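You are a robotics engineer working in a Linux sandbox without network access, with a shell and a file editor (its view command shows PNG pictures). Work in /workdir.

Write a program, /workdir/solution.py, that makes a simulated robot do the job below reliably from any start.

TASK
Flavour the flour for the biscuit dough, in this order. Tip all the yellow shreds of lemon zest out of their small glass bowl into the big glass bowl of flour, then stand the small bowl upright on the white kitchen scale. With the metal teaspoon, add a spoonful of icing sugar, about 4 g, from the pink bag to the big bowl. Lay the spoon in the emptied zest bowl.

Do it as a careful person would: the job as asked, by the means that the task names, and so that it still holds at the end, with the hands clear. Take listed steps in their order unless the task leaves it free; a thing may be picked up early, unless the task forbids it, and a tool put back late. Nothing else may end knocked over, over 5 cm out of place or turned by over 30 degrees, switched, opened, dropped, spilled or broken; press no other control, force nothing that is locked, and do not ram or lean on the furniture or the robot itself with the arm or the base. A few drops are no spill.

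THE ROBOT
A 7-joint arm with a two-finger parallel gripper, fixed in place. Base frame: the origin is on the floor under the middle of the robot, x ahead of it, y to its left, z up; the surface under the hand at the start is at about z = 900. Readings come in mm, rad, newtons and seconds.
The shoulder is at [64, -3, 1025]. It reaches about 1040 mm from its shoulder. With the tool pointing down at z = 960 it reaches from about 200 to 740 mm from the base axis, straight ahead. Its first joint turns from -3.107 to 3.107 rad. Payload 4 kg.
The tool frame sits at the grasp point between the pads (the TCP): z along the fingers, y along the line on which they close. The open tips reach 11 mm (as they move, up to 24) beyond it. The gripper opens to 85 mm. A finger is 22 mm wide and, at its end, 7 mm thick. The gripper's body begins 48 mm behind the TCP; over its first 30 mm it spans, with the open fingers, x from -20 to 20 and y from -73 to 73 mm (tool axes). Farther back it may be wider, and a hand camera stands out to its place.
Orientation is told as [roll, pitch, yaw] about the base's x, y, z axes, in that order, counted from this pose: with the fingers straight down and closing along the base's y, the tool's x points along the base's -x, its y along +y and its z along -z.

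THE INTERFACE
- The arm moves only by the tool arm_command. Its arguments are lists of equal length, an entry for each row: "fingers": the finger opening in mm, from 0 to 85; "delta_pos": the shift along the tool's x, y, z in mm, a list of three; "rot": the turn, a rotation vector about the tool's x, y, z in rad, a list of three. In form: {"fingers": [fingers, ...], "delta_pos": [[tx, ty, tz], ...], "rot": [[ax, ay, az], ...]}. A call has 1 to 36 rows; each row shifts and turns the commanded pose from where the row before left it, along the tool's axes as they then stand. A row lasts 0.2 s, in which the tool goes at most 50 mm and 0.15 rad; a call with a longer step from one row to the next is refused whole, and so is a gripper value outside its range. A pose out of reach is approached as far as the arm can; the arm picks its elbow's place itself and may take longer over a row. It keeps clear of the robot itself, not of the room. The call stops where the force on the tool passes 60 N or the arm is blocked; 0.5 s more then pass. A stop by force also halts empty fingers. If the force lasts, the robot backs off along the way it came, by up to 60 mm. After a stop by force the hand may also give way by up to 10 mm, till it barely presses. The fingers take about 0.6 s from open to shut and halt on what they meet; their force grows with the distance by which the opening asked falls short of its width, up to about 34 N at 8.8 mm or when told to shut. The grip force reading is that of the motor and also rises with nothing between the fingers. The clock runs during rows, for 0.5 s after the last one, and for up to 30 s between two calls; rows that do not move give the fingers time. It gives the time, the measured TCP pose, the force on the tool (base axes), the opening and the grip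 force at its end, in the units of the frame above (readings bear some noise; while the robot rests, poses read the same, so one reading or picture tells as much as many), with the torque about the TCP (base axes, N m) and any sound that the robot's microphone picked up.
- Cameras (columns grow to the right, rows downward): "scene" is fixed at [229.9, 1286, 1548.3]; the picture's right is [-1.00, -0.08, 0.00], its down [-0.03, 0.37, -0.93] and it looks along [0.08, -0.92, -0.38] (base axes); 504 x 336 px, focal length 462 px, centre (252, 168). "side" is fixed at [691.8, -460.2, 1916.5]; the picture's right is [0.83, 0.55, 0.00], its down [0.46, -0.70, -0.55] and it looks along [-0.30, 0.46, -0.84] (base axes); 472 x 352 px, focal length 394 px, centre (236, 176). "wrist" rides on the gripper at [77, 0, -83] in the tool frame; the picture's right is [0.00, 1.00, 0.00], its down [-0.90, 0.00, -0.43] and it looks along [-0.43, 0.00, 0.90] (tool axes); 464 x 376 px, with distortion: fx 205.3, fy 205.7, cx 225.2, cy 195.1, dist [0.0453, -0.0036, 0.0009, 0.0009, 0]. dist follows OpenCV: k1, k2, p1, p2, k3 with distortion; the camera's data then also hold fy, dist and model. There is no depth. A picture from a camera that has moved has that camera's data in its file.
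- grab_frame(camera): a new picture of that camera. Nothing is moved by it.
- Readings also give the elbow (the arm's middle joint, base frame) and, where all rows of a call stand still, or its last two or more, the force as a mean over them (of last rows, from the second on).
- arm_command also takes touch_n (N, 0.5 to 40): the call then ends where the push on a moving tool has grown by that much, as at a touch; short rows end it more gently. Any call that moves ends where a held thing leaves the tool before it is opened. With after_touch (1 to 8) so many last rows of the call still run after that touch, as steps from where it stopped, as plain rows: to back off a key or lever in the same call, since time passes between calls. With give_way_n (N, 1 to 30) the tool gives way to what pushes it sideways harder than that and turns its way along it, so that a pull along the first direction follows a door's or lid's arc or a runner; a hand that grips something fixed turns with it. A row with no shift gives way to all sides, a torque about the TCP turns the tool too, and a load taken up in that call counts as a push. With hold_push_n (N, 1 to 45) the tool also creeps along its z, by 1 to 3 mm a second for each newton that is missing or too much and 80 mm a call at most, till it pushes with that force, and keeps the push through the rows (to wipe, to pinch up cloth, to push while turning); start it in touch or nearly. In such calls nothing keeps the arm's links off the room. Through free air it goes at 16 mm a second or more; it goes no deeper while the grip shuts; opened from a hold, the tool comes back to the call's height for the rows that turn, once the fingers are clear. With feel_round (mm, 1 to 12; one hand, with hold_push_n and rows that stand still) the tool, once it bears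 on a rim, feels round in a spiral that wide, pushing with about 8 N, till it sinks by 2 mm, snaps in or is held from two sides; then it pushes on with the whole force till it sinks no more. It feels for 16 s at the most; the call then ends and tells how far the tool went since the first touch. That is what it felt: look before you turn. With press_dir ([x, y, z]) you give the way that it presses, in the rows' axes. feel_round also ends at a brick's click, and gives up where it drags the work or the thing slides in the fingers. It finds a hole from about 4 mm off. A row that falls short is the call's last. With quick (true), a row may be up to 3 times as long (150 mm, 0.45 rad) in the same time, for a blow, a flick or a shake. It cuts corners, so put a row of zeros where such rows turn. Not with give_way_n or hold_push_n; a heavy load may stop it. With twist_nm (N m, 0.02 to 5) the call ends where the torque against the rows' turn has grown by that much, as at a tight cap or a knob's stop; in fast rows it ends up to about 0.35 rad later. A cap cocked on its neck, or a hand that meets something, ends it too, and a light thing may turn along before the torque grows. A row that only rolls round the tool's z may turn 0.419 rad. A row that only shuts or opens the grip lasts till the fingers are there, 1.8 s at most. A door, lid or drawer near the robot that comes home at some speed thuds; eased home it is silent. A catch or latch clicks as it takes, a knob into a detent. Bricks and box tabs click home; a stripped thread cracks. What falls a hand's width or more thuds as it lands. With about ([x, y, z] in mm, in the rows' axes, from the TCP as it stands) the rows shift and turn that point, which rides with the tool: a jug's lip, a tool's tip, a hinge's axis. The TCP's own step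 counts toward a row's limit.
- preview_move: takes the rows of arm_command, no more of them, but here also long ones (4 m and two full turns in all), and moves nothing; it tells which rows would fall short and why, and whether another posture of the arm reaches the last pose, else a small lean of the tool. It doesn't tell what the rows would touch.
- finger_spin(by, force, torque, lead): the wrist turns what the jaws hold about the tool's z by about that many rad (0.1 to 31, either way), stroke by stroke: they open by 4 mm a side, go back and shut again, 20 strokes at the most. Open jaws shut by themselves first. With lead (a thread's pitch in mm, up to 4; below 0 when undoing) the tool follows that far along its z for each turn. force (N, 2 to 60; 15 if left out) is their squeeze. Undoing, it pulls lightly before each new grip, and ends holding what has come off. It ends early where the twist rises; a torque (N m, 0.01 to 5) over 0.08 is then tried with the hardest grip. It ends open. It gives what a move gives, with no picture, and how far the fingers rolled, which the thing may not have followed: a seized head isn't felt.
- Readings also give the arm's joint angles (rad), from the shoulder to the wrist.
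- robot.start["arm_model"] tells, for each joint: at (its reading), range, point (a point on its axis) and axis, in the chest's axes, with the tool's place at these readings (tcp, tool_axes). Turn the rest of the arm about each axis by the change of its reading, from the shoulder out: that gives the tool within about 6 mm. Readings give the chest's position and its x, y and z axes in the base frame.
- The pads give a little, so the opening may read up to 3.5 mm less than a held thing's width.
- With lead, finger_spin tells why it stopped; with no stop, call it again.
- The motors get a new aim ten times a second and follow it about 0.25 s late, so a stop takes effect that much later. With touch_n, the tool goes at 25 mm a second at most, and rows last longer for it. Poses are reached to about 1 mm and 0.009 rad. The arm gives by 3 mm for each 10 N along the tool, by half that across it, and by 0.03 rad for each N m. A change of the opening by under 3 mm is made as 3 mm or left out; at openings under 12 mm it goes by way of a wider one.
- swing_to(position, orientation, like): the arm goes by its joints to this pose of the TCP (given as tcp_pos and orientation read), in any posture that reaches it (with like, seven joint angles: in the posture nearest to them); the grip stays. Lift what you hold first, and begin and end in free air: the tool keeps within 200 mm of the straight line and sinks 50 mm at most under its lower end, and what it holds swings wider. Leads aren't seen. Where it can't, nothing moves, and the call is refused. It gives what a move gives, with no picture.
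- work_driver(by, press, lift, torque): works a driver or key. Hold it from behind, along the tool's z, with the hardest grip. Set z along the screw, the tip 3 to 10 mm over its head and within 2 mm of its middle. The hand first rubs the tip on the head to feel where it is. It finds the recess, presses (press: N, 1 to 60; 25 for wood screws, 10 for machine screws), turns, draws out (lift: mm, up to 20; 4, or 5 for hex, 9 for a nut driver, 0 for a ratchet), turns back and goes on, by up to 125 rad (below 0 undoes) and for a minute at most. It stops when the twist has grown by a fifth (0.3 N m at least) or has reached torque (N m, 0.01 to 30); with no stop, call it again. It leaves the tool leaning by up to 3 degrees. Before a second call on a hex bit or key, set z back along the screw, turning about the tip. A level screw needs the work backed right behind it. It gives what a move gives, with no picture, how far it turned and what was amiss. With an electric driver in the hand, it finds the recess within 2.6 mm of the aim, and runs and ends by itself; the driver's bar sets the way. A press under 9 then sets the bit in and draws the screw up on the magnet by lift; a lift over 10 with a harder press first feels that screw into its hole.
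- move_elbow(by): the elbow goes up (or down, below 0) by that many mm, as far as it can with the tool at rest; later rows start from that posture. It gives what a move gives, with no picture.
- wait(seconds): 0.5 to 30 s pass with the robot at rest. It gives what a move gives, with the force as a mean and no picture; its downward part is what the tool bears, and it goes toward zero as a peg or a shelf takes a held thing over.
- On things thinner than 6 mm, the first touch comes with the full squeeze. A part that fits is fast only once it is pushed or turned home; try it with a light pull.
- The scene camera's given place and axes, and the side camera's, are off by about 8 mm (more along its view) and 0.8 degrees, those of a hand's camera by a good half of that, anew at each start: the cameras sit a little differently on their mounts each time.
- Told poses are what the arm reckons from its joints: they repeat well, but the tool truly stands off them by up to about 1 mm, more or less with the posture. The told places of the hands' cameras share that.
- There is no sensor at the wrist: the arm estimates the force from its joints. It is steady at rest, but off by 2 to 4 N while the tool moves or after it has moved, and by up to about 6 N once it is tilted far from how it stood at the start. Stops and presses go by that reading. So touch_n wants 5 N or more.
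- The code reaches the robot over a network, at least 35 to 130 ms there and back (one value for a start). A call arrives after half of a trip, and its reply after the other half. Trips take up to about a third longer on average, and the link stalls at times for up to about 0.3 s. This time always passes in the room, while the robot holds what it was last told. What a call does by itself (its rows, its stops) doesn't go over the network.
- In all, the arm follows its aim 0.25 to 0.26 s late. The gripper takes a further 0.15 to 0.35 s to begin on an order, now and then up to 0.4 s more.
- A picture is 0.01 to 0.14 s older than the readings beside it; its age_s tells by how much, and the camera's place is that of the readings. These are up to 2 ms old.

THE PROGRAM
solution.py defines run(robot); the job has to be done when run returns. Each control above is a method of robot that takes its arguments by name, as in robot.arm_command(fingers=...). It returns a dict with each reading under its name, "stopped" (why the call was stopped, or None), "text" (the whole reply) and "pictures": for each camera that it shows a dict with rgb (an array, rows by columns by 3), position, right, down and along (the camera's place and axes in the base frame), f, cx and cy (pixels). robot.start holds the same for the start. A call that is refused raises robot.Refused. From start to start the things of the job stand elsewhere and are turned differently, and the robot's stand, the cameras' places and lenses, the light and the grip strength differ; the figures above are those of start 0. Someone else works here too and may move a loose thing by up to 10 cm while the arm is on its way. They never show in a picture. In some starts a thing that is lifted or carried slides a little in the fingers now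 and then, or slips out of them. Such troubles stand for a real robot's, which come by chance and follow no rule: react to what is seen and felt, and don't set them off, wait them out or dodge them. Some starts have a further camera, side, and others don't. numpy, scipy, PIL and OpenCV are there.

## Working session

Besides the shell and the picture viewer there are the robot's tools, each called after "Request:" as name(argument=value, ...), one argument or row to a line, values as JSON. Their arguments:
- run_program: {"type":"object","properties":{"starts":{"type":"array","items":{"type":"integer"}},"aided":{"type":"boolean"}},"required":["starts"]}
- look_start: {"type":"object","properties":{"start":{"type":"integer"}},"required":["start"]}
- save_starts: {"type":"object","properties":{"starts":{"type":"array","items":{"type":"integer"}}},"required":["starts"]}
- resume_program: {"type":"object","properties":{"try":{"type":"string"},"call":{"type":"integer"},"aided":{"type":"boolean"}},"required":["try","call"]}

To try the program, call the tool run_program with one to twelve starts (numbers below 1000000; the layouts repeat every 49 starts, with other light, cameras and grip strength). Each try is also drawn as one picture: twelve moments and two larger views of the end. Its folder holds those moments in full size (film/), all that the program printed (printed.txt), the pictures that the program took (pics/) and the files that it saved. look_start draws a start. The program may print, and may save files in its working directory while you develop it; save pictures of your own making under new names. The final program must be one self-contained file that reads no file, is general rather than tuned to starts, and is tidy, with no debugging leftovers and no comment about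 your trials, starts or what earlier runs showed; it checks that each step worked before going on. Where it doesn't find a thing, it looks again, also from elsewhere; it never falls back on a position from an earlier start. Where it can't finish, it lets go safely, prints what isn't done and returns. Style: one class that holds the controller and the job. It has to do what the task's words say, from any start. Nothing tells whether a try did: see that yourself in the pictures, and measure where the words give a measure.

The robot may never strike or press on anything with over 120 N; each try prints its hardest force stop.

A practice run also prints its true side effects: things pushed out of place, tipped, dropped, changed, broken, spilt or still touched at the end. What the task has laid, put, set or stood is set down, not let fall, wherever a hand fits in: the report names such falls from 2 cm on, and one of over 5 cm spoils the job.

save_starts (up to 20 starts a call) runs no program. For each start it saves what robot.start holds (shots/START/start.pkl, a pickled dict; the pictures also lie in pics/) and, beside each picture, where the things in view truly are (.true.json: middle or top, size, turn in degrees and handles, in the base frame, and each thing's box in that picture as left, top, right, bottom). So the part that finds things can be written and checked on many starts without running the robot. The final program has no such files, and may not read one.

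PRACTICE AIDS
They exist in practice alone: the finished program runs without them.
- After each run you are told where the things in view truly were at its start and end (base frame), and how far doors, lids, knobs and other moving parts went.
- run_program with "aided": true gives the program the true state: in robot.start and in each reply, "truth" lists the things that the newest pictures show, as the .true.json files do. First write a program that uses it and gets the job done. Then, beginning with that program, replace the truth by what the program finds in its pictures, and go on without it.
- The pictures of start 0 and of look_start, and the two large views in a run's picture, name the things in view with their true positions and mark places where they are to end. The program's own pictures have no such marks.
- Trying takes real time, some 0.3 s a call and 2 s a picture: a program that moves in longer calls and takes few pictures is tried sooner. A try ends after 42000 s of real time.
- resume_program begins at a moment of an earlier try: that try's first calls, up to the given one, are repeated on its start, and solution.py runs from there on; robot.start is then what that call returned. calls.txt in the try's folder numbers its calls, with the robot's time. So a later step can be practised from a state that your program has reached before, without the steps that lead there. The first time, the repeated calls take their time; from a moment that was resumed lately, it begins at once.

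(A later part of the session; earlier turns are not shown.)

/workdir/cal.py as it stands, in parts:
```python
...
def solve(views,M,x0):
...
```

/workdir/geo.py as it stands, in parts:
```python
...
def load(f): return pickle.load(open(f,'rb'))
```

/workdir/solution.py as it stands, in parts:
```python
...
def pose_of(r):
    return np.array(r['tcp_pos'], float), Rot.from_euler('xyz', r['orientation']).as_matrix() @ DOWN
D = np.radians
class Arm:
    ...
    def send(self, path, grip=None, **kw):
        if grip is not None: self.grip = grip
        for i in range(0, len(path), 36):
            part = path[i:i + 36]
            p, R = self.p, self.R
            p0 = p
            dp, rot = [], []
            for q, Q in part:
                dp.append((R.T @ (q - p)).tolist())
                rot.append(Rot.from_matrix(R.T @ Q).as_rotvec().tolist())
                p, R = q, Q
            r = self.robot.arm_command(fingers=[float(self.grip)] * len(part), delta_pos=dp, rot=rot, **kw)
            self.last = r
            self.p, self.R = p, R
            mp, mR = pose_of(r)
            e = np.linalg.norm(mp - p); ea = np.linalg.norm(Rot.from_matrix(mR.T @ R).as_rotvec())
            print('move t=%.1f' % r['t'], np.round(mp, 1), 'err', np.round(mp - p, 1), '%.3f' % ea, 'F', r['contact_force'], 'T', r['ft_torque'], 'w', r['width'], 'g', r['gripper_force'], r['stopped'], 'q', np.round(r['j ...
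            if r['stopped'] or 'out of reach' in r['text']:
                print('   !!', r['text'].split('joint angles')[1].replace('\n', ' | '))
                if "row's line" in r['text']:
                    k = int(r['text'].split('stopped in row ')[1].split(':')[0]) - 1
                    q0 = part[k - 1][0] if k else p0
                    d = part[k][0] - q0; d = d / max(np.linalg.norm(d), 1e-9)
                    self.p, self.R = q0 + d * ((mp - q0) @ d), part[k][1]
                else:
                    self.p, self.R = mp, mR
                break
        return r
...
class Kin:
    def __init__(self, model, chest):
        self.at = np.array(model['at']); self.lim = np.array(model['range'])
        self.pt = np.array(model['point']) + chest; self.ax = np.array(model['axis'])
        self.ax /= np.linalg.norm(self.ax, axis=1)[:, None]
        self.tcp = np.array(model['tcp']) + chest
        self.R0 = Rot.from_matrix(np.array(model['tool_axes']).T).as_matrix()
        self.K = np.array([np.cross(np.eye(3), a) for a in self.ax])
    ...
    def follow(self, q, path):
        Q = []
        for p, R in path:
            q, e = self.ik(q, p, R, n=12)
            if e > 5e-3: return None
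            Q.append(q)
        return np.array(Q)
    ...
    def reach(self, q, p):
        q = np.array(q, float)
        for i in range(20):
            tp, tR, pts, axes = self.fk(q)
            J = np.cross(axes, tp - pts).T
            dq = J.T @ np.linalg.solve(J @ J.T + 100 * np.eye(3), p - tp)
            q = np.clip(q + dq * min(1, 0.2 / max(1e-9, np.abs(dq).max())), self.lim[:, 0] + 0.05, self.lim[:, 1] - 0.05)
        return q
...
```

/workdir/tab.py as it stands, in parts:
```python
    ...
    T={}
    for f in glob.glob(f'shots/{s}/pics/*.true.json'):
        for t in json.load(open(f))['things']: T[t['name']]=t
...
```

View /workdir/v/m.png

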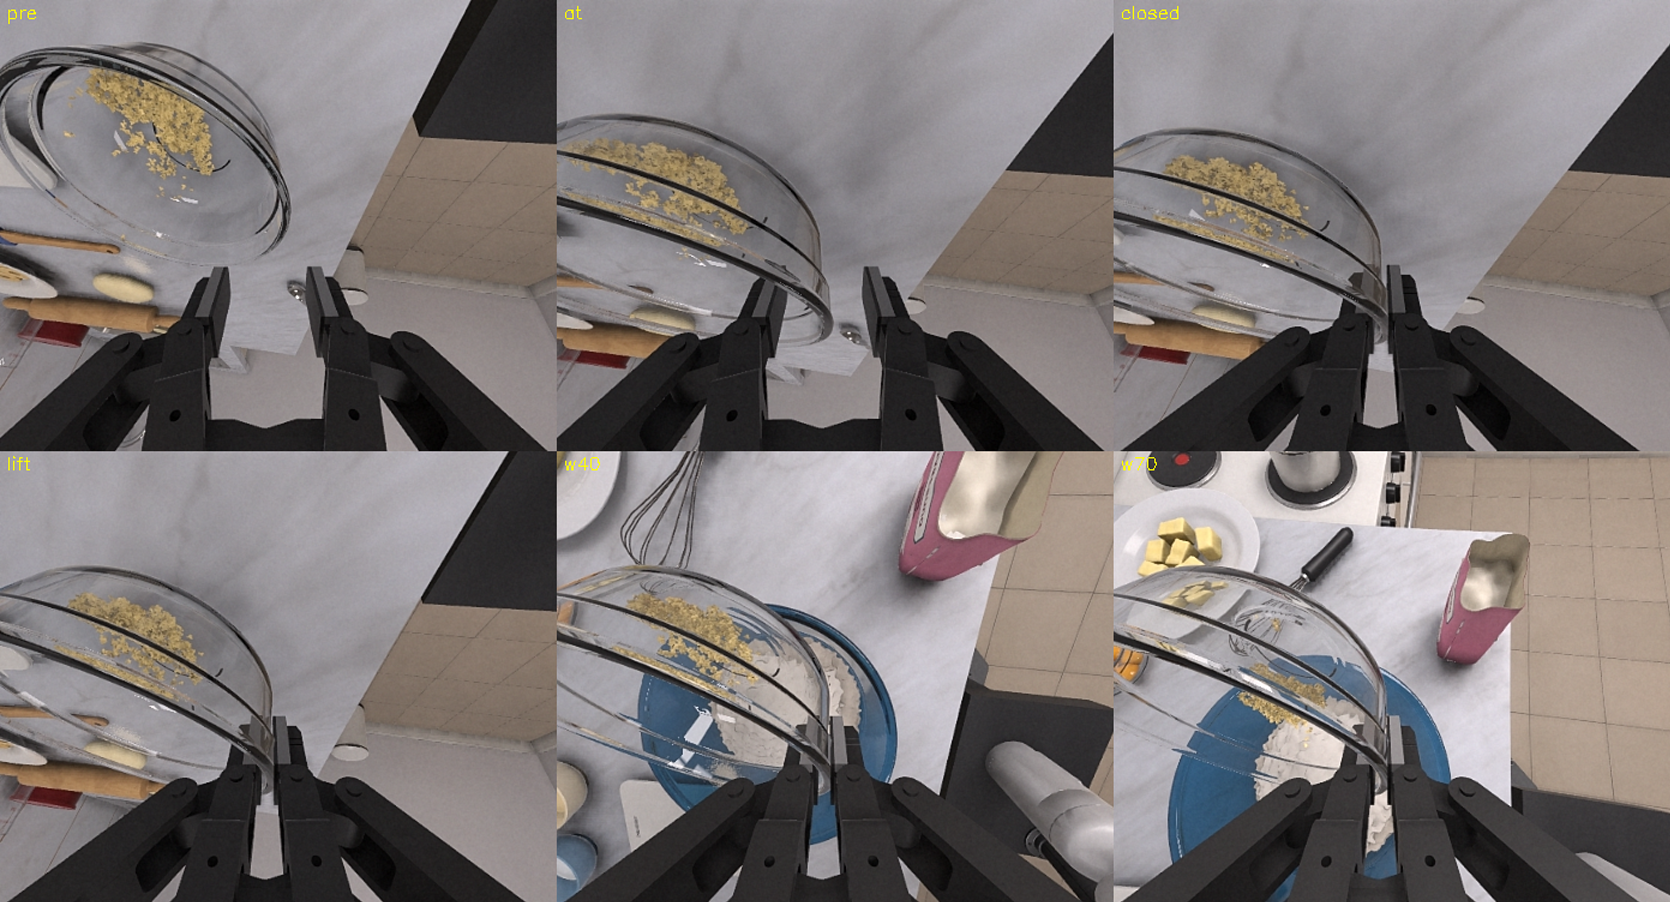

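```bash
mkdir -p /workdir/src && cd /workdir/src && cat > head.py <<'EOF'
"""Tips the lemon zest into the flour, stands its bowl on the scale, adds a spoonful of icing
sugar and lays the spoon in the emptied bowl.

Lengths are in mm, angles in degrees (joints in rad), poses are 4 x 4 matrices in the base frame.
"""
from types import SimpleNamespace

import cv2
import numpy as np
from scipy.optimize import least_squares, minimize
from scipy.spatial.transform import Rotation


def shift(x=0.0, y=0.0, z=0.0):
    pose = np.eye(4)
    pose[:3, 3] = x, y, z
    return pose


def turn(axis, degrees):
    pose = np.eye(4)
    pose[:3, :3] = Rotation.from_euler(axis, degrees, degrees=True).as_matrix()
    return pose


def stand(x, y, z, heading=0.0, pitch=0.0, roll=0.0):
    return shift(x, y, z) @ turn("ZYX", [heading, pitch, roll])


def heading_of(pose):
    return np.degrees(np.arctan2(pose[1, 0], pose[0, 0]))


def apart(one, other):
    """The distance and the angle between two poses."""
    twist = Rotation.from_matrix(one[:3, :3].T @ other[:3, :3])
    return np.linalg.norm(one[:3, 3] - other[:3, 3]), np.degrees(twist.magnitude())


def between(starts, goals, step, angle):
    """Evenly spaced poses from each start to its goal, no more than step and angle apart."""
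    offset = goals[:, :3, 3] - starts[:, :3, 3]
    twist = Rotation.from_matrix(starts[:, :3, :3].transpose(0, 2, 1) @ goals[:, :3, :3]).as_rotvec()
    count = int(np.ceil(max(1, np.linalg.norm(offset, axis=1).max() / step,
                            np.degrees(np.linalg.norm(twist, axis=1).max()) / angle)))
    for part in np.arange(1, count + 1) / count:
        poses = starts.copy()
        poses[:, :3, 3] += part * offset
        poses[:, :3, :3] = starts[:, :3, :3] @ Rotation.from_rotvec(part * twist).as_matrix()
        yield poses


# The hand.
READ_ZERO = np.diag([-1.0, 1.0, -1.0])      # the tool's axes where the orientation reads zero
DOWN = np.diag([1.0, -1.0, -1.0, 1.0])      # fingers down, camera towards +x
CAMERA = shift(77, 0, -83) @ turn("y", -25.5)
FINGER_HEEL = shift(-11, 0, 24)             # the fingertips' corner away from the camera
HAND_BALLS = np.array([[0, 35, -58, 22], [0, -35, -58, 22], [0, 0, -80, 38], [0, 0, -122, 42],
                       [80, 10, -99, 25], [80, -10, -99, 25], [56, 25, -152, 28], [56, -25, -152, 28],
                       [0, 0, -190, 48], [0, 0, -250, 52], [0, 0, -310, 65]], float)
MAST = (-60.0, 172.0, 45.0, 3000.0)         # x, y, radius, top

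# The things.
COUNTER = 900.0
BIG_RADIUS, BIG_HEIGHT = 130.5, 118.0
BOWL_RADIUS, BOWL_HEIGHT = 75.0, 65.0
SCALE_HEIGHT = 18.0
BAG_RADIUS, BAG_HEIGHT = 56.0, 145.0

# The zest bowl's frame sits in the middle of its rim, with the pouring lip towards +x.
BOWL_GRIP = shift(0, 70, -8) @ turn("x", -13) @ turn("y", -30) @ turn("z", 180) @ DOWN
# The spoon's frame sits in the middle of its hollow, level with its edge, with the tip towards +x.
SPOON_EDGE = 10.5
SPOON_LEAN = 15.0
SUGAR_WANTED = (3.4, 4.8)


class Baker:
    """The arm's controller, the hand camera's finders and the job."""

    def __init__(self, robot):
        self.robot = robot
        self.reading = robot.start
        self.pose = self.measured()
        self.opening = 85.0
        self.read_model(robot.start["arm_model"], np.array(robot.start["chest position"]))
        self.views = []
        self.mounting = np.zeros(6)
        self.big = self.bowl = self.scale = self.spoon = self.bag = None
        self.spare_place = None
        self.held = None
        self.spoon_grip = None
        self.dip = 80.0

EOF
cat > arm.py <<'EOF'
    # ---- Kinematics and planning ----

    def read_model(self, model, chest):
        self.rest = np.array(model["at"])
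        self.low, self.high = np.array(model["range"]).T
        self.points = np.array(model["point"]) + chest
        self.axes = np.array(model["axis"]) / np.linalg.norm(model["axis"], axis=1)[:, None]
        self.twists = np.zeros((7, 4, 4))
        for twist, point, axis in zip(self.twists, self.points, self.axes):
            twist[:3, :3] = np.cross(np.eye(3), axis)
            twist[:3, 3] = np.cross(point, axis)
        self.tool = shift(*(np.array(model["tcp"]) + chest))
        self.tool[:3, :3] = Rotation.from_matrix(np.transpose(model["tool_axes"])).as_matrix()

    def forward(self, joints):
        """For rows of joint angles: the tool's poses and the joints' points and axes."""
        chain = np.tile(np.eye(4), (len(joints), 1, 1))
        points, axes = [], []
        for k, twist in enumerate(self.twists):
            points.append(chain[:, :3, :3] @ self.points[k] + chain[:, :3, 3])
            axes.append(chain[:, :3, :3] @ self.axes[k])
            angle = (joints[:, k] - self.rest[k])[:, None, None]
            chain = chain @ (np.eye(4) + np.sin(angle) * twist + (1 - np.cos(angle)) * (twist @ twist))
        return chain @ self.tool, np.stack(points, 1), np.stack(axes, 1)

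    def inverse(self, joints, goals, rounds, ease=0.0, size=6):
        """Least-motion steps towards the goals (their positions alone with size 3).

        With ease the spare freedom is used to back off the joints' limits.
        """
        for _ in range(rounds):
            poses, points, axes = self.forward(joints)
            twist = Rotation.from_matrix(goals[:, :3, :3] @ poses[:, :3, :3].transpose(0, 2, 1))
            error = np.c_[(goals[:, :3, 3] - poses[:, :3, 3]) / 400, twist.as_rotvec()][:, :size]
            gains = np.dstack([np.cross(axes, poses[:, None, :3, 3] - points) / 400, axes])[..., :size]
            relief = ease * (np.clip(joints, self.low + 0.4, self.high - 0.4) - joints)
            rest = error - np.einsum("nji,nj->ni", gains, relief)
            normal = gains.transpose(0, 2, 1) @ gains + 5e-4 * np.eye(size)
            change = relief + (gains @ np.linalg.solve(normal, rest[..., None]))[..., 0]
            change /= np.maximum(1, np.abs(change).max(1, keepdims=True) / 0.3)
            joints = np.clip(joints + change, self.low, self.high)
        return joints, np.abs(error).max(1), points

    def room(self, poses, points, things):
        """The least gap between the hand or arm and the upright cylinders in things."""
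        hand = np.einsum("nij,kj->nki", poses[:, :3, :3], HAND_BALLS[:, :3]) + poses[:, None, :3, 3]
        shoulder, elbow, wrist = points[:, 1], points[:, 3], points[:, 5]
        arm = np.stack([(shoulder + elbow) / 2, elbow, (elbow + wrist) / 2], 1)
        balls, radii = np.concatenate([hand, arm], 1), np.r_[HAND_BALLS[:, 3], 55, 65, 50]
        gap = balls[..., 2] - COUNTER - 25
        for x, y, radius, top in [MAST, *things]:
            beside = np.hypot(balls[..., 0] - x, balls[..., 1] - y) - radius
            gap = np.minimum(gap, np.hypot(np.maximum(beside, 0), np.maximum(balls[..., 2] - top, 0)))
        return (gap - radii).min(1)

    def obstacles(self, but=None):
        sizes = {"big": (BIG_RADIUS, BIG_HEIGHT), "bag": (BAG_RADIUS, BAG_HEIGHT),
                 "bowl": (BOWL_RADIUS, BOWL_HEIGHT)}
        return [(*place[:2, 3], radius, place[2, 3] + height) for name, (radius, height) in sizes.items()
                if name not in (but, self.held) and (place := getattr(self, name)) is not None]

    def plan(self, ways, swing, but=None):
        """Picks the best of ways, each (cost, poses, choice), that the arm can follow.

        With swing the arm may begin in any posture, else it goes on from where it is.
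        Gives the way's poses, its choice and the posture to begin in.
        """
        keys = np.array([([] if swing else [self.pose]) + poses for _, poses, _ in ways])
        now = np.array(self.reading["joint angles"])
        if swing:
            seeds = np.array([[0.8 * elbow, 0.6, elbow, 1.4, 0, 1.2, roll]
                              for elbow in (0, -0.6, 0.6, -1.2, 1.2) for roll in (-2, 0, 2)])
            way = np.repeat(np.arange(len(ways)), len(seeds))
            joints = np.tile(seeds, (len(ways), 1))
            joints[:, 0] += np.arctan2(keys[way, 0, 1, 3], keys[way, 0, 0, 3] - self.points[0, 0])
            joints = self.inverse(joints, keys[way, 0], 25, ease=0.3)[0]
        else:
            way = np.arange(len(ways))
            joints = np.tile(now, (len(ways), 1))
        first = joints
        cost = np.array([cost for cost, _, _ in ways])[way] + 0.04 * np.abs(first - now).sum(1)
        strain = np.zeros(len(way))
        things = self.obstacles(but)
        path = [keys[:, 0]] if swing else []
        for k in range(1, keys.shape[1]):
            path += between(keys[:, k - 1], keys[:, k], 45, 9)
        for poses in path:
            after, miss, points = self.inverse(joints, poses[way], 4)
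            slack = np.minimum(after - self.low, self.high - after)
            slack[:, 3] = np.minimum(slack[:, 3], after[:, 3] - 0.15)
            slack, gap = slack.min(1), self.room(poses[way], points, things)
            strain = np.maximum(strain, 8 * np.maximum(0.25 - slack, 0) + np.maximum(25 - gap, 0) / 10
                                + 0.25 * np.abs(after[:, 2]) + np.maximum(1300 - points[:, 3, 2], 0) / 200)
            cost += 0.04 * np.abs(after - joints).sum(1)
            good = (miss < 4e-3) & (slack > 0.02) & (gap > 2)
            if not good.any():
                raise RuntimeError("the arm has no way to do that")
            way, joints, first, cost, strain = way[good], after[good], first[good], cost[good], strain[good]
        best = np.argmin(cost + strain)
        return ways[way[best]][1], ways[way[best]][2], first[best]

    def aloft(self, pose, height):
        """The pose raised to height; far from the shoulder it leans, so as to stay in reach."""
        out = pose[:2, 3] - self.points[0, :2]
        far = np.linalg.norm(out)
        lean = np.radians(np.clip((far - 380) / 9, 0, 28))
        raised = shift(*(pose[:2, 3] - out / far * max(0, far - 620)), height)
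        raised[:3, :3] = Rotation.from_rotvec(lean / far * np.array([out[1], -out[0], 0])).as_matrix() @ pose[:3, :3]
        return raised

    # ---- Motion ----

    def measured(self):
        pose = shift(*self.reading["tcp_pos"])
        pose[:3, :3] = Rotation.from_euler("xyz", self.reading["orientation"]).as_matrix() @ READ_ZERO
        return pose

    def move(self, *goals, step=35.0, angle=7.0, **options):
        """Goes through the goals in straight lines. True if a touch that was asked for ended it."""
        path = [self.pose]
        for goal in goals:
            path += [poses[0] for poses in between(path[-1][None], goal[None], step, angle)]
        for k in range(0, len(path) - 1, 36):
            part = path[k:k + 37]
            rows = np.linalg.inv(part[:-1]) @ np.array(part[1:])
            self.reading = self.robot.arm_command(
                fingers=[self.opening] * len(rows), delta_pos=rows[:, :3, 3].tolist(),
                rot=Rotation.from_matrix(rows[:, :3, :3]).as_rotvec().tolist(), **options)
            actual, why = self.measured(), self.reading["stopped"] or ""
            if "as much as was asked" in why:
                self.pose = min(part, key=lambda pose: apart(pose, actual)[0]).copy()
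                self.pose[:3, 3] = actual[:3, 3]
                return True
            if why or "out of reach" in self.reading["text"]:
                self.pose = actual
                raise RuntimeError(why or "a pose was out of reach")
            self.pose = part[-1].copy()
            if apart(self.pose, actual)[0] > 2:
                self.pose[:3, 3] = actual[:3, 3]
        return False

    def fingers(self, opening):
        self.opening = float(opening)
        self.move(self.pose, self.pose, self.pose)
        return self.reading["width"]

    def stages(self, start, goal, depth=0):
        """Postures on the way to goal, between which the tool keeps high and near the straight line."""
        parts = np.linspace(0, 1, 9)[:, None]
        track = self.forward(start + parts * (goal - start))[0][:, :3, 3]
        off = track - (track[0] + parts * (track[-1] - track[0]))
        if depth > 3 or (off[:, 2].min() > -15 and np.linalg.norm(off, axis=1).max() < 120):
            return [goal]
        target = shift(*(track[4, :2] - off[4, :2] / 2), max(track[0, 2], track[-1, 2]))
        middle = self.inverse((start + goal)[None] / 2, target[None], 12, ease=0.2, size=3)[0][0]
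        return self.stages(start, middle, depth + 1) + self.stages(middle, goal, depth + 1)

    def swing(self, pose, posture):
        """Goes by the joints to a pose in free air; where that is refused, rows follow the same way."""
        stages = self.stages(np.array(self.reading["joint angles"]), posture)
        for joints, goal in zip(stages, [*self.forward(np.array(stages))[0][:-1], pose]):
            try:
                self.reading = self.robot.swing_to(
                    position=goal[:3, 3].tolist(), like=joints.tolist(),
                    orientation=Rotation.from_matrix(goal[:3, :3] @ READ_ZERO).as_euler("xyz").tolist())
            except self.robot.Refused:
                way = np.linspace(self.reading["joint angles"], joints, 13)[1:-1]
                self.move(*self.forward(way)[0], goal)
                continue
            self.pose = goal if apart(goal, self.measured())[0] < 3 else self.measured()
            if self.reading["stopped"]:
                raise RuntimeError(self.reading["stopped"])

    def rise(self, height=1130.0):
        """Lifts the hand straight out of where it works and on to a height fit for swinging."""
        if self.pose[2, 3] < height - 5:
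            up = height - self.pose[2, 3]
            ways = [(k, [shift(z=min(up, straight)) @ self.pose, self.aloft(shift(*inward) @ self.pose, height)], None)
                    for k, (straight, inward) in enumerate(
                        (straight, -pull * self.pose[:2, 3]) for straight in (70, 40, 15) for pull in (0, 0.12))]
            try:
                poses = self.plan(ways, swing=False, but="all")[0]
            except RuntimeError:
                poses = ways[-1][1]
            self.move(poses[0], step=15)
            self.move(poses[1])

    def begin(self, ways, but=None):
        """Swings to the first pose of the best way; gives its other poses and its choice."""
        poses, choice, posture = self.plan(ways, swing=True, but=but)
        self.rise(1190.0 if self.held else 1110.0)
        self.swing(poses[0], posture)
        return poses[1:], choice

    def look_from(self, x, y, z, yaws=range(-90, 91, 30), leans=(0, 12)):
        """A picture from the camera at that place, looking down; yaws count from the way outward."""
        outward = np.degrees(np.arctan2(y, x))
        ways = []
        for yaw in yaws:
            for lean in leans:
                pose = stand(x, y, z, outward + yaw, lean) @ DOWN @ np.linalg.inv(CAMERA)
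                ways.append((abs(lean) / 20, [shift(z=max(0, 1110 - pose[2, 3])) @ pose, pose], None))
        self.move(*self.begin(ways)[0])
        return self.snap()

EOF
cat > job.py <<'EOF'
    # ---- The zest ----

    @staticmethod
    def bowl_pose(x, y, foot, heading):
        return stand(x, y, foot + BOWL_HEIGHT, heading) @ BOWL_GRIP

    def pour_pose(self, heading, tilt, rise=0.0):
        """The lip stays over the middle of the big bowl, higher while the small bowl hangs below it."""
        lip = COUNTER + BIG_HEIGHT + 57 + 0.8 * max(0, 60 - tilt) + rise
        return stand(*self.big[:2, 3], lip, heading, tilt) @ shift(-BOWL_RADIUS) @ BOWL_GRIP

    def pour_way(self, x, y, heading, pouring):
        high = COUNTER + BIG_HEIGHT + 40
        over = self.pour_pose(pouring, 0) @ np.linalg.inv(BOWL_GRIP)
        halfway = self.bowl_pose(*(over[:2, 3] + (x, y)) / 2, high, (heading + pouring) / 2)
        return [self.bowl_pose(x, y, high, heading), halfway,
                *(self.pour_pose(pouring, tilt) for tilt in (0, 20, 40, 60, 80, 100, 120, 138))]

    def take_bowl(self):
        """Takes the zest bowl by its rim, from a side that lets the arm pour; gives both headings."""
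        for _ in range(5):
            x, y, foot = self.bowl[:3, 3]
            ways = []
            for heading in range(45, 346, 15):
                grasp = self.bowl_pose(x, y, foot, heading)
                for pouring in (45, 60, 75, 90):
                    ways.append((abs(heading - 100) / 300, [self.aloft(grasp, 1130), shift(z=55) @ grasp, grasp,
                                                            *self.pour_way(x, y, heading, pouring)], (heading, pouring)))
            poses, (heading, pouring) = self.begin(ways, but="bowl")
            self.opening = 42.0
            self.move(poses[0])
            if not self.confirm("bowl", 15):
                continue
            grasp = self.bowl_pose(*self.bowl[:3, 3], heading)
            self.move(shift(z=35) @ grasp)
            if self.move(grasp, step=5, touch_n=8):
                self.rise()
                self.locate("bowl")
                continue
            if 3 < self.fingers(0) < 12:
                self.held = "bowl"
                self.move(shift(z=15) @ self.pose, step=5)
                self.check_grip()
                return heading, pouring
            self.fingers(42)
            self.rise()
            self.locate("bowl")
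        raise RuntimeError("the zest bowl could not be gripped")

    def check_grip(self):
        if self.reading["width"] < 1.2:
            raise RuntimeError(f"the {self.held} left the fingers")

    def tip_zest(self):
        self.locate("bowl")
        heading, pouring = self.take_bowl()
        poses = self.pour_way(*self.bowl[:2, 3], heading, pouring)
        self.move(poses[0], step=20)
        self.check_grip()
        self.move(*poses[1:3], step=25, angle=5)
        self.check_grip()
        self.snap()
        self.move(*poses[3:], angle=4)
        shake = [self.pour_pose(pouring, 138, rise) for rise in (35, 35, -10, -10) * 3 + (0,)]
        self.move(*shake, step=60, quick=True)
        self.move(*poses[-2:1:-1])
        self.check_grip()
        self.heading = pouring

    def stand_bowl(self):
        x, y, top = self.scale[:3, 3]
        here = self.pose @ np.linalg.inv(BOWL_GRIP)
        start, high = heading_of(here), COUNTER + BIG_HEIGHT + 35
        ways = [(abs(change) / 200, [self.bowl_pose(*(here[:2, 3] + (x, y)) / 2, high, start + change / 2),
                                     self.bowl_pose(x, y, high, start + change),
                                     self.bowl_pose(x, y, top, start + change)], None)
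                for change in range(-60, 121, 15)]
        poses = self.plan(ways, swing=False)[0]
        self.move(*poses[:2], step=25)
        self.check_grip()
        self.snap()
        self.move(shift(z=22) @ poses[2], step=20)
        if not self.move(shift(z=-12) @ poses[2], step=2, touch_n=5):
            raise RuntimeError("the bowl did not meet the scale")
        self.let_go(34)
        self.bowl = shift(x, y, top)
        self.rise()
        self.locate("bowl")

    def let_go(self, opening):
        self.fingers(opening)
        self.held = None

    # ---- The spoon ----

    @staticmethod
    def spoon_hold(lean):
        """The tool in the frame of the lying spoon, with the fingertips' heel on the counter."""
        return shift(-84, 0, -SPOON_EDGE) @ turn("y", -lean) @ DOWN @ np.linalg.inv(FINGER_HEEL)

    def take_spoon(self):
        for _ in range(6):
            ways = []
            for lean in (SPOON_LEAN, 5, -5, -15):
                grasp = self.spoon @ self.spoon_hold(lean)
                ways.append(((SPOON_LEAN - lean) / 4, [self.aloft(grasp, 1110), shift(z=40) @ grasp, grasp], lean))
            poses, lean = self.begin(ways)
            self.opening = 24.0
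            self.snap()
            self.move(poses[0])
            if not self.confirm("spoon", 15):
                continue
            grasp = self.spoon @ self.spoon_hold(lean)
            self.move(shift(z=9) @ grasp, step=15)
            self.move(shift(z=-5) @ grasp, step=1.5, touch_n=5)
            if abs(self.pose[2, 3] - grasp[2, 3]) < 3.5:
                self.move(shift(z=0.5) @ self.pose)
                self.snap()
                if self.fingers(0) > 5:
                    self.held = "spoon"
                    self.spoon_grip = self.spoon_hold(lean)
                    self.move(shift(z=35) @ self.pose, step=8)
                    self.check_grip()
                    self.gauge_spoon()
                    return lean
                self.fingers(24)
            self.rise()
            self.locate("spoon")
        raise RuntimeError("the spoon could not be gripped")

    def spoon_pose(self, place, heading, ahead, height, pitch, roll=0.0):
        """The tool's pose that puts the spoon's hollow ahead of place and height over its foot."""
        return stand(*place[:3, 3], heading) @ stand(ahead, 0, height, 0, pitch, roll) @ self.spoon_grip

    def scoop_way(self, heading, dip):
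        """In steeply, forward through the sugar, then out as flat as the bag's rear edge allows."""
        def flattest(ahead, height):
            return np.interp(height, (60, 72, 80, 90, 100, 110, 120, 130, 140, 150, 160),
                             (61, 56.5, 53, 48.5, 43, 36, 27.5, 18, 10, 3.5, 0))
        keys = [(0, 185, 68), (-3, 115, 70), (0, dip + 3, 70)]
        for height in np.linspace(dip, 160, 10):
            ahead = np.interp(height, (80, 150), (22, 13))
            keys.append((ahead, height, flattest(ahead, height)))
        return [self.spoon_pose(self.bag, heading, *key) for key in keys]

    def carry_way(self, heading, tipping):
        middle = shift(*(self.bag[:3, 3] + self.big[:3, 3]) / 2)
        return [self.spoon_pose(self.bag, heading, 10, 178, 0),
                self.spoon_pose(middle, (heading + tipping) / 2, 0, 178, 0),
                *(self.spoon_pose(self.big, tipping, 0, height, pitch)
                  for height, pitch in ((165, 0), (135, 25), (122, 50), (122, 76)))]

    def scoop(self):
        ways = []
        for side in (0, 180):
            for skew in (0, -9, 9, -18, 18):
                heading = heading_of(self.bag) + side + skew
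                scoop = [self.spoon_pose(self.bag, heading, 0, 250, 20), *self.scoop_way(heading, self.dip)]
                ways += [(abs(skew) / 15 + abs(change) / 200, scoop + self.carry_way(heading, heading + change),
                          (side + skew, change)) for change in range(-90, 91, 45)]
        offset, change = self.begin(ways, but="bag")[1]
        self.gauge_spoon()
        heading = heading_of(self.bag) + offset
        for _ in range(8):
            poses = self.scoop_way(heading, self.dip)
            weighing = self.spoon_pose(self.bag, heading, 5, 162, 0)
            self.move(weighing, step=20)
            empty = self.snap()
            self.move(poses[0], step=20)
            self.move(poses[1], step=15, angle=4)
            self.move(*poses[2:], weighing, step=5, angle=2.5)
            self.check_grip()
            grams = self.weigh(empty, self.snap())
            if SUGAR_WANTED[0] <= grams <= SUGAR_WANTED[1]:
                return heading
        raise RuntimeError("no fitting spoonful came out of the bag")

    def add_sugar(self):
        self.locate("bag")
        self.locate("spoon")
        self.take_spoon()
        heading = self.scoop()
        ways = [(abs(change) / 200, self.carry_way(heading, heading + change), None) for change in range(-105, 106, 15)]
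        poses = self.plan(ways, swing=False, but="bag")[0]
        self.move(*poses[:3], step=14, angle=3)
        self.check_grip()
        self.snap()
        self.move(*poses[3:], step=10, angle=4)
        self.move(shift(z=20) @ self.pose, self.pose, shift(z=20) @ self.pose, self.pose)
        self.move(*poses[-2:1:-1])
        self.snap()

    def lay_spoon(self):
        ways = []
        for heading in range(0, 360, 15):
            for roll in (0, -12, 12, -24, 24):
                rest = self.spoon_pose(self.bowl, heading, 23, 24, 33, roll)
                ways.append((abs(roll) / 20, [self.aloft(rest, 1190), shift(z=70) @ rest, rest], (heading, roll)))
        poses, (heading, roll) = self.begin(ways, but="bowl")
        self.move(poses[0])
        self.gauge_spoon()
        rest = self.spoon_pose(self.bowl, heading, 23, 24, 33, roll)
        self.move(shift(z=15) @ rest, step=15)
        self.move(rest, step=2, touch_n=5)
        self.snap()
        self.let_go(30)
        self.snap()
        self.rise()
        self.locate("bowl")

    # ---- The job ----

    def work(self):
        self.survey()
        self.locate("scale")
        self.tip_zest()
        self.stand_bowl()
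        self.add_sugar()
        self.lay_spoon()
        self.rise(1190)


def run(robot):
    Baker(robot).work()
EOF
cat > aided.py <<'EOF'


# ================= development only =================
import pickle, inspect, time
NAMES = dict(big='glass mixing bowl', bowl='zest bowl', scale='kitchen scale pan', spoon='teaspoon', bag='bag of icing sugar')
class Spy:
    def __init__(s, robot):
        s.r = robot; s.start = robot.start; s.Refused = robot.Refused; s.truth = {}; s.n = 0; s.note(robot.start)
    def note(s, r):
        for t in r.get('truth') or []: s.truth[t['name']] = t
    def who(s):
        return '/'.join(f.function for f in inspect.stack()[2:8][::-1] if f.function not in ('run', '<module>', 'work', '_run_code', '_run_module_code', 'run_path', 'call'))
    def __getattr__(s, k):
        def call(**kw):
            s.n += 1
            try: r = getattr(s.r, k)(**kw)
            except s.Refused as e:
                print(s.n, k, 'REFUSED', e, np.round(kw.get('like', 0), 2), s.who()); raise
            s.note(r)
            if k != 'grab_frame':
                s.last = r
                print(s.n, k[:5], 't%.0f' % r['t'], np.round(r['tcp_pos']), 'F', r['contact_force'], 'w', r['width'], 'q', np.round(r['joint angles'], 2), ('like ' + str(np.round(kw['like'], 2))) if 'like' in kw and np.abs(np.array(kw['like']) - r['joint angles']).max() > 0.2 else '', (r['stopped'] or '')[:60], r.get('sound', ''), s.who())
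            else:
                name = '%03d_%s' % (s.n, s.who().replace('/snap', '').replace('/', '.'))
                pickle.dump(dict(pic=r['pictures'][kw['camera']], truth=r.get('truth'), reading={k: v for k, v in s.last.items() if k not in ('truth', 'pictures')}), open(name + '.pkl', 'wb'))
            return r
        return call
def true_pose(t, name):
    if name == 'scale': return stand(*t['top'], t['yaw'])
    if name == 'spoon': return stand(*t['centre'][:2], COUNTER + SPOON_EDGE, t['yaw']) @ shift(47)
    return stand(*t['centre'][:2], t['foot_top_z'][0] if name == 'bowl' else COUNTER, t['yaw'])
class Aided(Baker):
    def snap(self):
        return self.robot.grab_frame(camera='wrist')
    def true(self, name): return true_pose(self.robot.truth[NAMES[name]], name)
    def survey(self):
        self.look_from(430, 380, 1310, [60]); self.look_from(560, 60, 1330, [0]); self.look_from(430, -260, 1330, [-60])
        for n in NAMES: setattr(self, n, self.true(n))
    def locate(self, name):
        x, y, z = getattr(self, name)[:3, 3]
        k = min(1, 680 / np.hypot(x, y))
        self.opening = 85.0; self.move(self.pose)
        self.look_from(x * k, y * k, dict(bowl=1190, scale=1190, spoon=1170, bag=1230)[name])
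        setattr(self, name, self.true(name))
        if name == 'bag':
            o = np.array([x, y]) * (1 - 110 / np.hypot(x, y))
            self.look_from(x - 20, y + 130, 1220, leans=(0, 12))
    def confirm(self, name, tol):
        self.snap()
        old = getattr(self, name); setattr(self, name, self.true(name))
        d = np.linalg.norm((old - getattr(self, name))[:2, 3])
        print('confirm', name, d, self.robot.truth[NAMES[name]])
        return d < tol
    def gauge_spoon(self):
        self.snap()
        t = self.robot.truth['teaspoon']; c = np.array(t['centre']); h = np.array(t['handles'][0])
        pitch = np.degrees(np.arcsin(np.clip((h[2] - c[2]) / 20, -1, 1)))
        S = self.measured() @ np.linalg.inv(self.spoon_grip) @ shift(-47, 0, -3.5)
        print('spoon in hand: off', (c - S[:3, 3]).round(1), 'true', t, 'believed tilt', np.degrees(np.arccos(S[2, 2])).round(1), 'yaw', heading_of(S).round(1))
    def weigh(self, a, b): return 4.0
def run(robot):
    Aided(Spy(robot)).work()
EOF
cd /workdir && cat src/head.py src/arm.py src/job.py src/aided.py > solution.py && cat > fake.py <<'EOF'
"""kinematic stand-in for the robot, to test the planning offline"""
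import sys, pickle, json, glob, time, numpy as np
import importlib.util
spec = importlib.util.spec_from_file_location('sol', 'solution.py'); S = importlib.util.module_from_spec(spec); spec.loader.exec_module(S)
from scipy.spatial.transform import Rotation
def truth(s):
    T = {}
    for f in glob.glob(f'shots/{s}/pics/*.true.json'):
        j = json.load(open(f))
        for x in (j if isinstance(j, list) else j['things']): T[x['name']] = x
    return T
class Fake:
    class Refused(Exception): pass
    def __init__(s, n):
        s.start = pickle.load(open(f'shots/{n}/start.pkl', 'rb')); s.truth = truth(n)
        s.k = S.Baker(s); s.q = np.array(s.start['joint angles']); s.pose = s.k.pose.copy(); s.w = 85; s.slack = 9; s.log = []
    def reply(s, stopped=None, text=''):
        return {'stopped': stopped, 'text': text, 'tcp_pos': s.pose[:3, 3].tolist(), 'orientation': Rotation.from_matrix(s.pose[:3, :3] @ S.READ_ZERO).as_euler('xyz').tolist(), 'joint angles': s.q.tolist(), 'width': max(s.w, 7)}
    def arm_command(s, fingers, delta_pos, rot, touch_n=None, **kw):
        s.w = fingers[-1]
        for d, r in zip(delta_pos, rot):
            assert kw.get('quick') or (np.linalg.norm(d) <= 50 and np.linalg.norm(r) <= 0.15)
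            T = S.shift(*d); T[:3, :3] = Rotation.from_rotvec(r).as_matrix(); s.pose = s.pose @ T
            q, miss, _ = s.k.inverse(s.q[None], s.pose[None], 6); s.q = q[0]
            if miss[0] > 5e-3: return s.reply(None, 'out of reach')
            if touch_n and (s.pose[2, 3] < 926.5 or (touch_n == 5 and s.b.held == 'bowl' and s.pose[2, 3] < 975)): return s.reply('as much as was asked')
        return s.reply()
    def swing_to(s, position, orientation, like):
        s.pose = S.shift(*position); s.pose[:3, :3] = Rotation.from_euler('xyz', orientation).as_matrix() @ S.READ_ZERO; s.q = np.array(like)
        return s.reply()
class Off(S.Aided):
    def snap(self): pass
    def gauge_spoon(self): pass
    def confirm(self, *a): return True
    def true(self, name):
        return getattr(self, name) if getattr(self, name) is not None else super().true(name)
    def plan(self, ways, swing, but=None):
        t = time.time(); r = super().plan(ways, swing, but)
        if r[1] is not None: self.robot.log.append((r[1], r[2].round(1).tolist() if '-v' in sys.argv else '', round(time.time() - t, 1)))
        return r
import traceback
for n in [int(a) for a in sys.argv[1:] if a[0] != '-']:
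    f = Fake(n); f.b = b = Off(f)
    try: b.work(); print(n, 'ok', f.log)
    except Exception as e:
        print(n, 'FAIL', e, [x.name for x in traceback.extract_tb(e.__traceback__)][2:], f.log, f.q.round(2))
EOF
time python3 fake.py -v 0 7 4
```

```text
0 ok [((105, 90), [1.6, -0.7, 0.9, 1.9, 0.2, 1.3, -1.9], 0.4), (15.0, [1.2, 0.4, -0.0, 1.1, 0.2, 1.6, -2.5], 0.0), ((180, 0), [-1.0, 0.4, -0.1, 0.9, 0.1, 1.8, 2.4], 0.3), ((150, 0), [0.3, 0.3, 0.0, 1.4, 0.4, 0.8, 2.1], 0.3)]
7 FAIL the arm has no way to do that ['add_sugar', 'scoop', 'begin', 'plan', 'plan'] [((105, 90), [0.0, 0.1, -0.1, 1.7, -0.6, 1.2, -1.2], 0.6), (-5, [1.0, 0.3, 0.3, 1.4, -0.2, 0.8, -2.8], 0.0)] [ 0.92  0.87  0.26  0.8  -0.22  1.41 -2.8 ]
4 FAIL the arm has no way to do that ['add_sugar', 'scoop', 'begin', 'plan', 'plan'] [((90, 90), [-0.1, -0.0, -0.1, 1.8, -0.6, 1.3, -1.3], 0.4), (15.0, [0.3, 0.5, -0.4, 1.0, 0.1, 1.7, 2.8], 0.0)] [ 0.33  0.75 -0.38  1.11  0.16  1.57  2.74]
real	0m5.905s
user	0m5.582s
sys	0m0.209s
```

```bash
cd /workdir && time python3 fake.py $(seq 0 48) | cut -c1-200
```

```text
0 ok [((105, 90), '', 0.4), (15.0, '', 0.0), ((180, 0), '', 0.3), ((150, 0), '', 0.3)]
1 FAIL the arm has no way to do that ['add_sugar', 'scoop', 'begin', 'plan', 'plan'] [((90, 75), '', 0.4), (15.0, '', 0.0)] [ 0.83  0.83 -0.05  0.89  0.13  1.66 -2.77]
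2 ok [((60, 90), '', 0.3), (15.0, '', 0.0), ((180, 0), '', 0.3), ((165, 0), '', 0.3)]
3 FAIL a pose was out of reach ['tip_zest', 'move'] [((45, 90), '', 0.3)] [ 0.82  0.57 -0.15  2.36  0.89  2.04 -2.84]
4 FAIL the arm has no way to do that ['add_sugar', 'scoop', 'begin', 'plan', 'plan'] [((90, 90), '', 0.4), (15.0, '', 0.0)] [ 0.33  0.75 -0.38  1.11  0.16  1.57  2.74]
5 ok [((120, 90), '', 0.5), (15.0, '', 0.0), ((180, 0), '', 0.3), ((150, 0), '', 0.3)]
6 ok [((120, 75), '', 0.5), (15.0, '', 0.0), ((0, 45), '', 0.3), ((225, 0), '', 0.3)]
7 FAIL the arm has no way to do that ['add_sugar', 'scoop', 'begin', 'plan', 'plan'] [((105, 90), '', 0.6), (-5, '', 0.0)] [ 0.92  0.87  0.26  0.8  -0.22  1.41 -2.8 ]
8 FAIL the arm has no way to do that ['add_sugar', 'scoop', 'begin', 'plan', 'plan'] [((120, 75), '', 0.6), (15.0, '', 0.0)] [ 0.87  1.04 -0.    0.47  0.1   1.88 -2.75]
9 ok [((135, 75), '', 0.6), (15.0, '', 0.0), ((162, 0), '', 0.2), ((150, 0), '', 0.3)]
10 ok [((90, 90), '', 0.4), (15.0, '', 0.0), ((189, 45), '', 0.2), ((210, 0), '', 0.3)]
11 FAIL the arm has no way to do that ['add_sugar', 'scoop', 'begin', 'plan', 'plan'] [((105, 75), '', 0.5), (15.0, '', 0.0)] [ 0.46  0.54 -0.02  1.44 -0.25  1.24  1.95]
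12 FAIL the arm has no way to do that ['add_sugar', 'scoop', 'begin', 'plan', 'plan'] [((105, 75), '', 0.4), (15.0, '', 0.0)] [ 0.81  0.39  0.16  1.7  -0.33  0.91  1.02]
13 ok [((120, 75), '', 0.5), (15.0, '', 0.0), ((0, 0), '', 0.3), ((225, 0), '', 0.2)]
14 FAIL the arm has no way to do that ['add_sugar', 'scoop', 'begin', 'plan', 'plan'] [((105, 75), '', 0.4), (15.0, '', 0.0)] [ 0.29  0.67 -0.03  1.21 -0.24  1.34  1.93]
15 FAIL a pose was out of reach ['add_sugar', 'scoop', 'begin', 'rise', 'move'] [((120, 90), '', 0.4), (15.0, '', 0.0), ((18, 0), '', 0.2)] [ 0.4   0.55 -0.88  0.82  0.38  2.04  2.81]
16 ok [((105, 90), '', 0.4), (15.0, '', 0.0), ((180, 45), '', 0.3), ((240, 12), '', 0.2)]
17 ok [((75, 90), '', 0.3), (15.0, '', 0.0), ((0, 0), '', 0.2), ((150, 0), '', 0.2)]
18 FAIL the arm has no way to do that ['add_sugar', 'scoop', 'begin', 'plan', 'plan'] [((120, 75), '', 0.5), (15.0, '', 0.0)] [ 0.68  0.28 -0.03  1.86 -0.03  0.74  0.13]
19 ok [((120, 90), '', 0.3), (15.0, '', 0.0), ((180, 45), '', 0.3), ((225, 0), '', 0.2)]
20 FAIL the arm has no way to do that ['add_sugar', 'scoop', 'begin', 'plan', 'plan'] [((90, 75), '', 0.4), (-5, '', 0.0)] [ 0.91  1.   -0.01  0.51  0.07  1.57  2.39]
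21 ok [((135, 90), '', 0.5), (5, '', 0.0), ((9, 45), '', 0.2), ((210, 0), '', 0.3)]
22 ok [((135, 90), '', 0.6), (15.0, '', 0.0), ((0, 45), '', 0.3), ((225, 0), '', 0.3)]
23 ok [((90, 75), '', 0.4), (5, '', 0.0), ((0, 0), '', 0.3), ((210, 0), '', 0.3)]
24 ok [((90, 90), '', 0.4), (15.0, '', 0.0), ((180, 0), '', 0.3), ((150, 0), '', 0.3)]
25 ok [((105, 90), '', 0.4), (5, '', 0.0), ((-9, 0), '', 0.2), ((270, 0), '', 0.3)]
26 FAIL the arm has no way to do that ['add_sugar', 'scoop', 'begin', 'plan', 'plan'] [((135, 90), '', 0.6), (15.0, '', 0.0)] [ 0.99  0.74  0.1   1.08  0.05  1.56 -2.68]
27 ok [((105, 90), '', 0.5), (15.0, '', 0.0), ((-18, 0), '', 0.3), ((150, -12), '', 0.3)]
28 ok [((120, 90), '', 0.4), (15.0, '', 0.0), ((0, 45), '', 0.3), ((210, 0), '', 0.3)]
29 FAIL the arm has no way to do that ['add_sugar', 'scoop', 'begin', 'plan', 'plan'] [((90, 75), '', 0.4), (15.0, '', 0.0)] [ 1.01  1.    0.81  0.68 -0.58  1.87 -2.86]
30 ok [((105, 90), '', 0.5), (15.0, '', 0.0), ((0, 0), '', 0.3), ((150, 0), '', 0.2)]
31 ok [((105, 75), '', 0.6), (15.0, '', 0.0), ((18, 45), '', 0.2), ((225, 0), '', 0.3)]
32 FAIL the arm has no way to do that ['add_sugar', 'scoop', 'begin', 'plan', 'plan'] [((90, 75), '', 0.4), (15.0, '', 0.0)] [ 0.93  0.93  0.06  0.69  0.15  1.69 -2.26]
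33 ok [((120, 75), '', 0.6), (15.0, '', 0.0), ((9, 45), '', 0.2), ((225, 0), '', 0.3)]
34 ok [((150, 75), '', 0.6), (15.0, '', 0.0), ((180, 45), '', 0.3), ((225, 0), '', 0.3)]
35 ok [((90, 90), '', 0.4), (15.0, '', 0.0), ((0, 45), '', 0.3), ((210, 0), '', 0.3)]
36 ok [((90, 75), '', 0.5), (15.0, '', 0.0), ((180, 0), '', 0.3), ((165, 0), '', 0.3)]
37 ok [((105, 90), '', 0.4), (15.0, '', 0.0), ((0, 0), '', 0.2), ((150, 0), '', 0.3)]
38 ok [((105, 90), '', 0.4), (15.0, '', 0.0), ((-18, 0), '', 0.2), ((150, 0), '', 0.3)]
39 ok [((105, 90), '', 0.4), (15.0, '', 0.0), ((180, 0), '', 0.3), ((150, 0), '', 0.3)]
40 ok [((120, 90), '', 0.5), (15.0, '', 0.0), ((0, 0), '', 0.4), ((225, 0), '', 0.3)]
41 ok [((90, 75), '', 0.4), (15.0, '', 0.0), ((180, 45), '', 0.3), ((225, 0), '', 0.3)]
42 ok [((90, 75), '', 0.6), (15.0, '', 0.0), ((180, 0), '', 0.2), ((150, 0), '', 0.3)]
43 FAIL the arm has no way to do that ['add_sugar', 'scoop', 'begin', 'plan', 'plan'] [((105, 75), '', 0.4), (15.0, '', 0.0)] [ 0.94  0.42  0.04  1.64  0.04  0.82 -0.21]
44 ok [((105, 90), '', 0.4), (15.0, '', 0.0), ((0, 45), '', 0.3), ((225, 0), '', 0.3)]
45 ok [((60, 60), '', 0.5), (5, '', 0.0), ((180, 0), '', 0.3), ((210, 0), '', 0.3)]
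46 ok [((90, 90), '', 0.3), (15.0, '', 0.0), ((0, 0), '', 0.3), ((225, 0), '', 0.3)]
47 ok [((90, 60), '', 0.4), (15.0, '', 0.0), ((162, 0), '', 0.2), ((165, 0), '', 0.3)]
48 ok [((105, 90), '', 0.4), (5, '', 0.0), ((180, 0), '', 0.3), ((210, 0), '', 0.3)]
real	1m29.535s
user	1m28.730s
sys	0m0.359s
```

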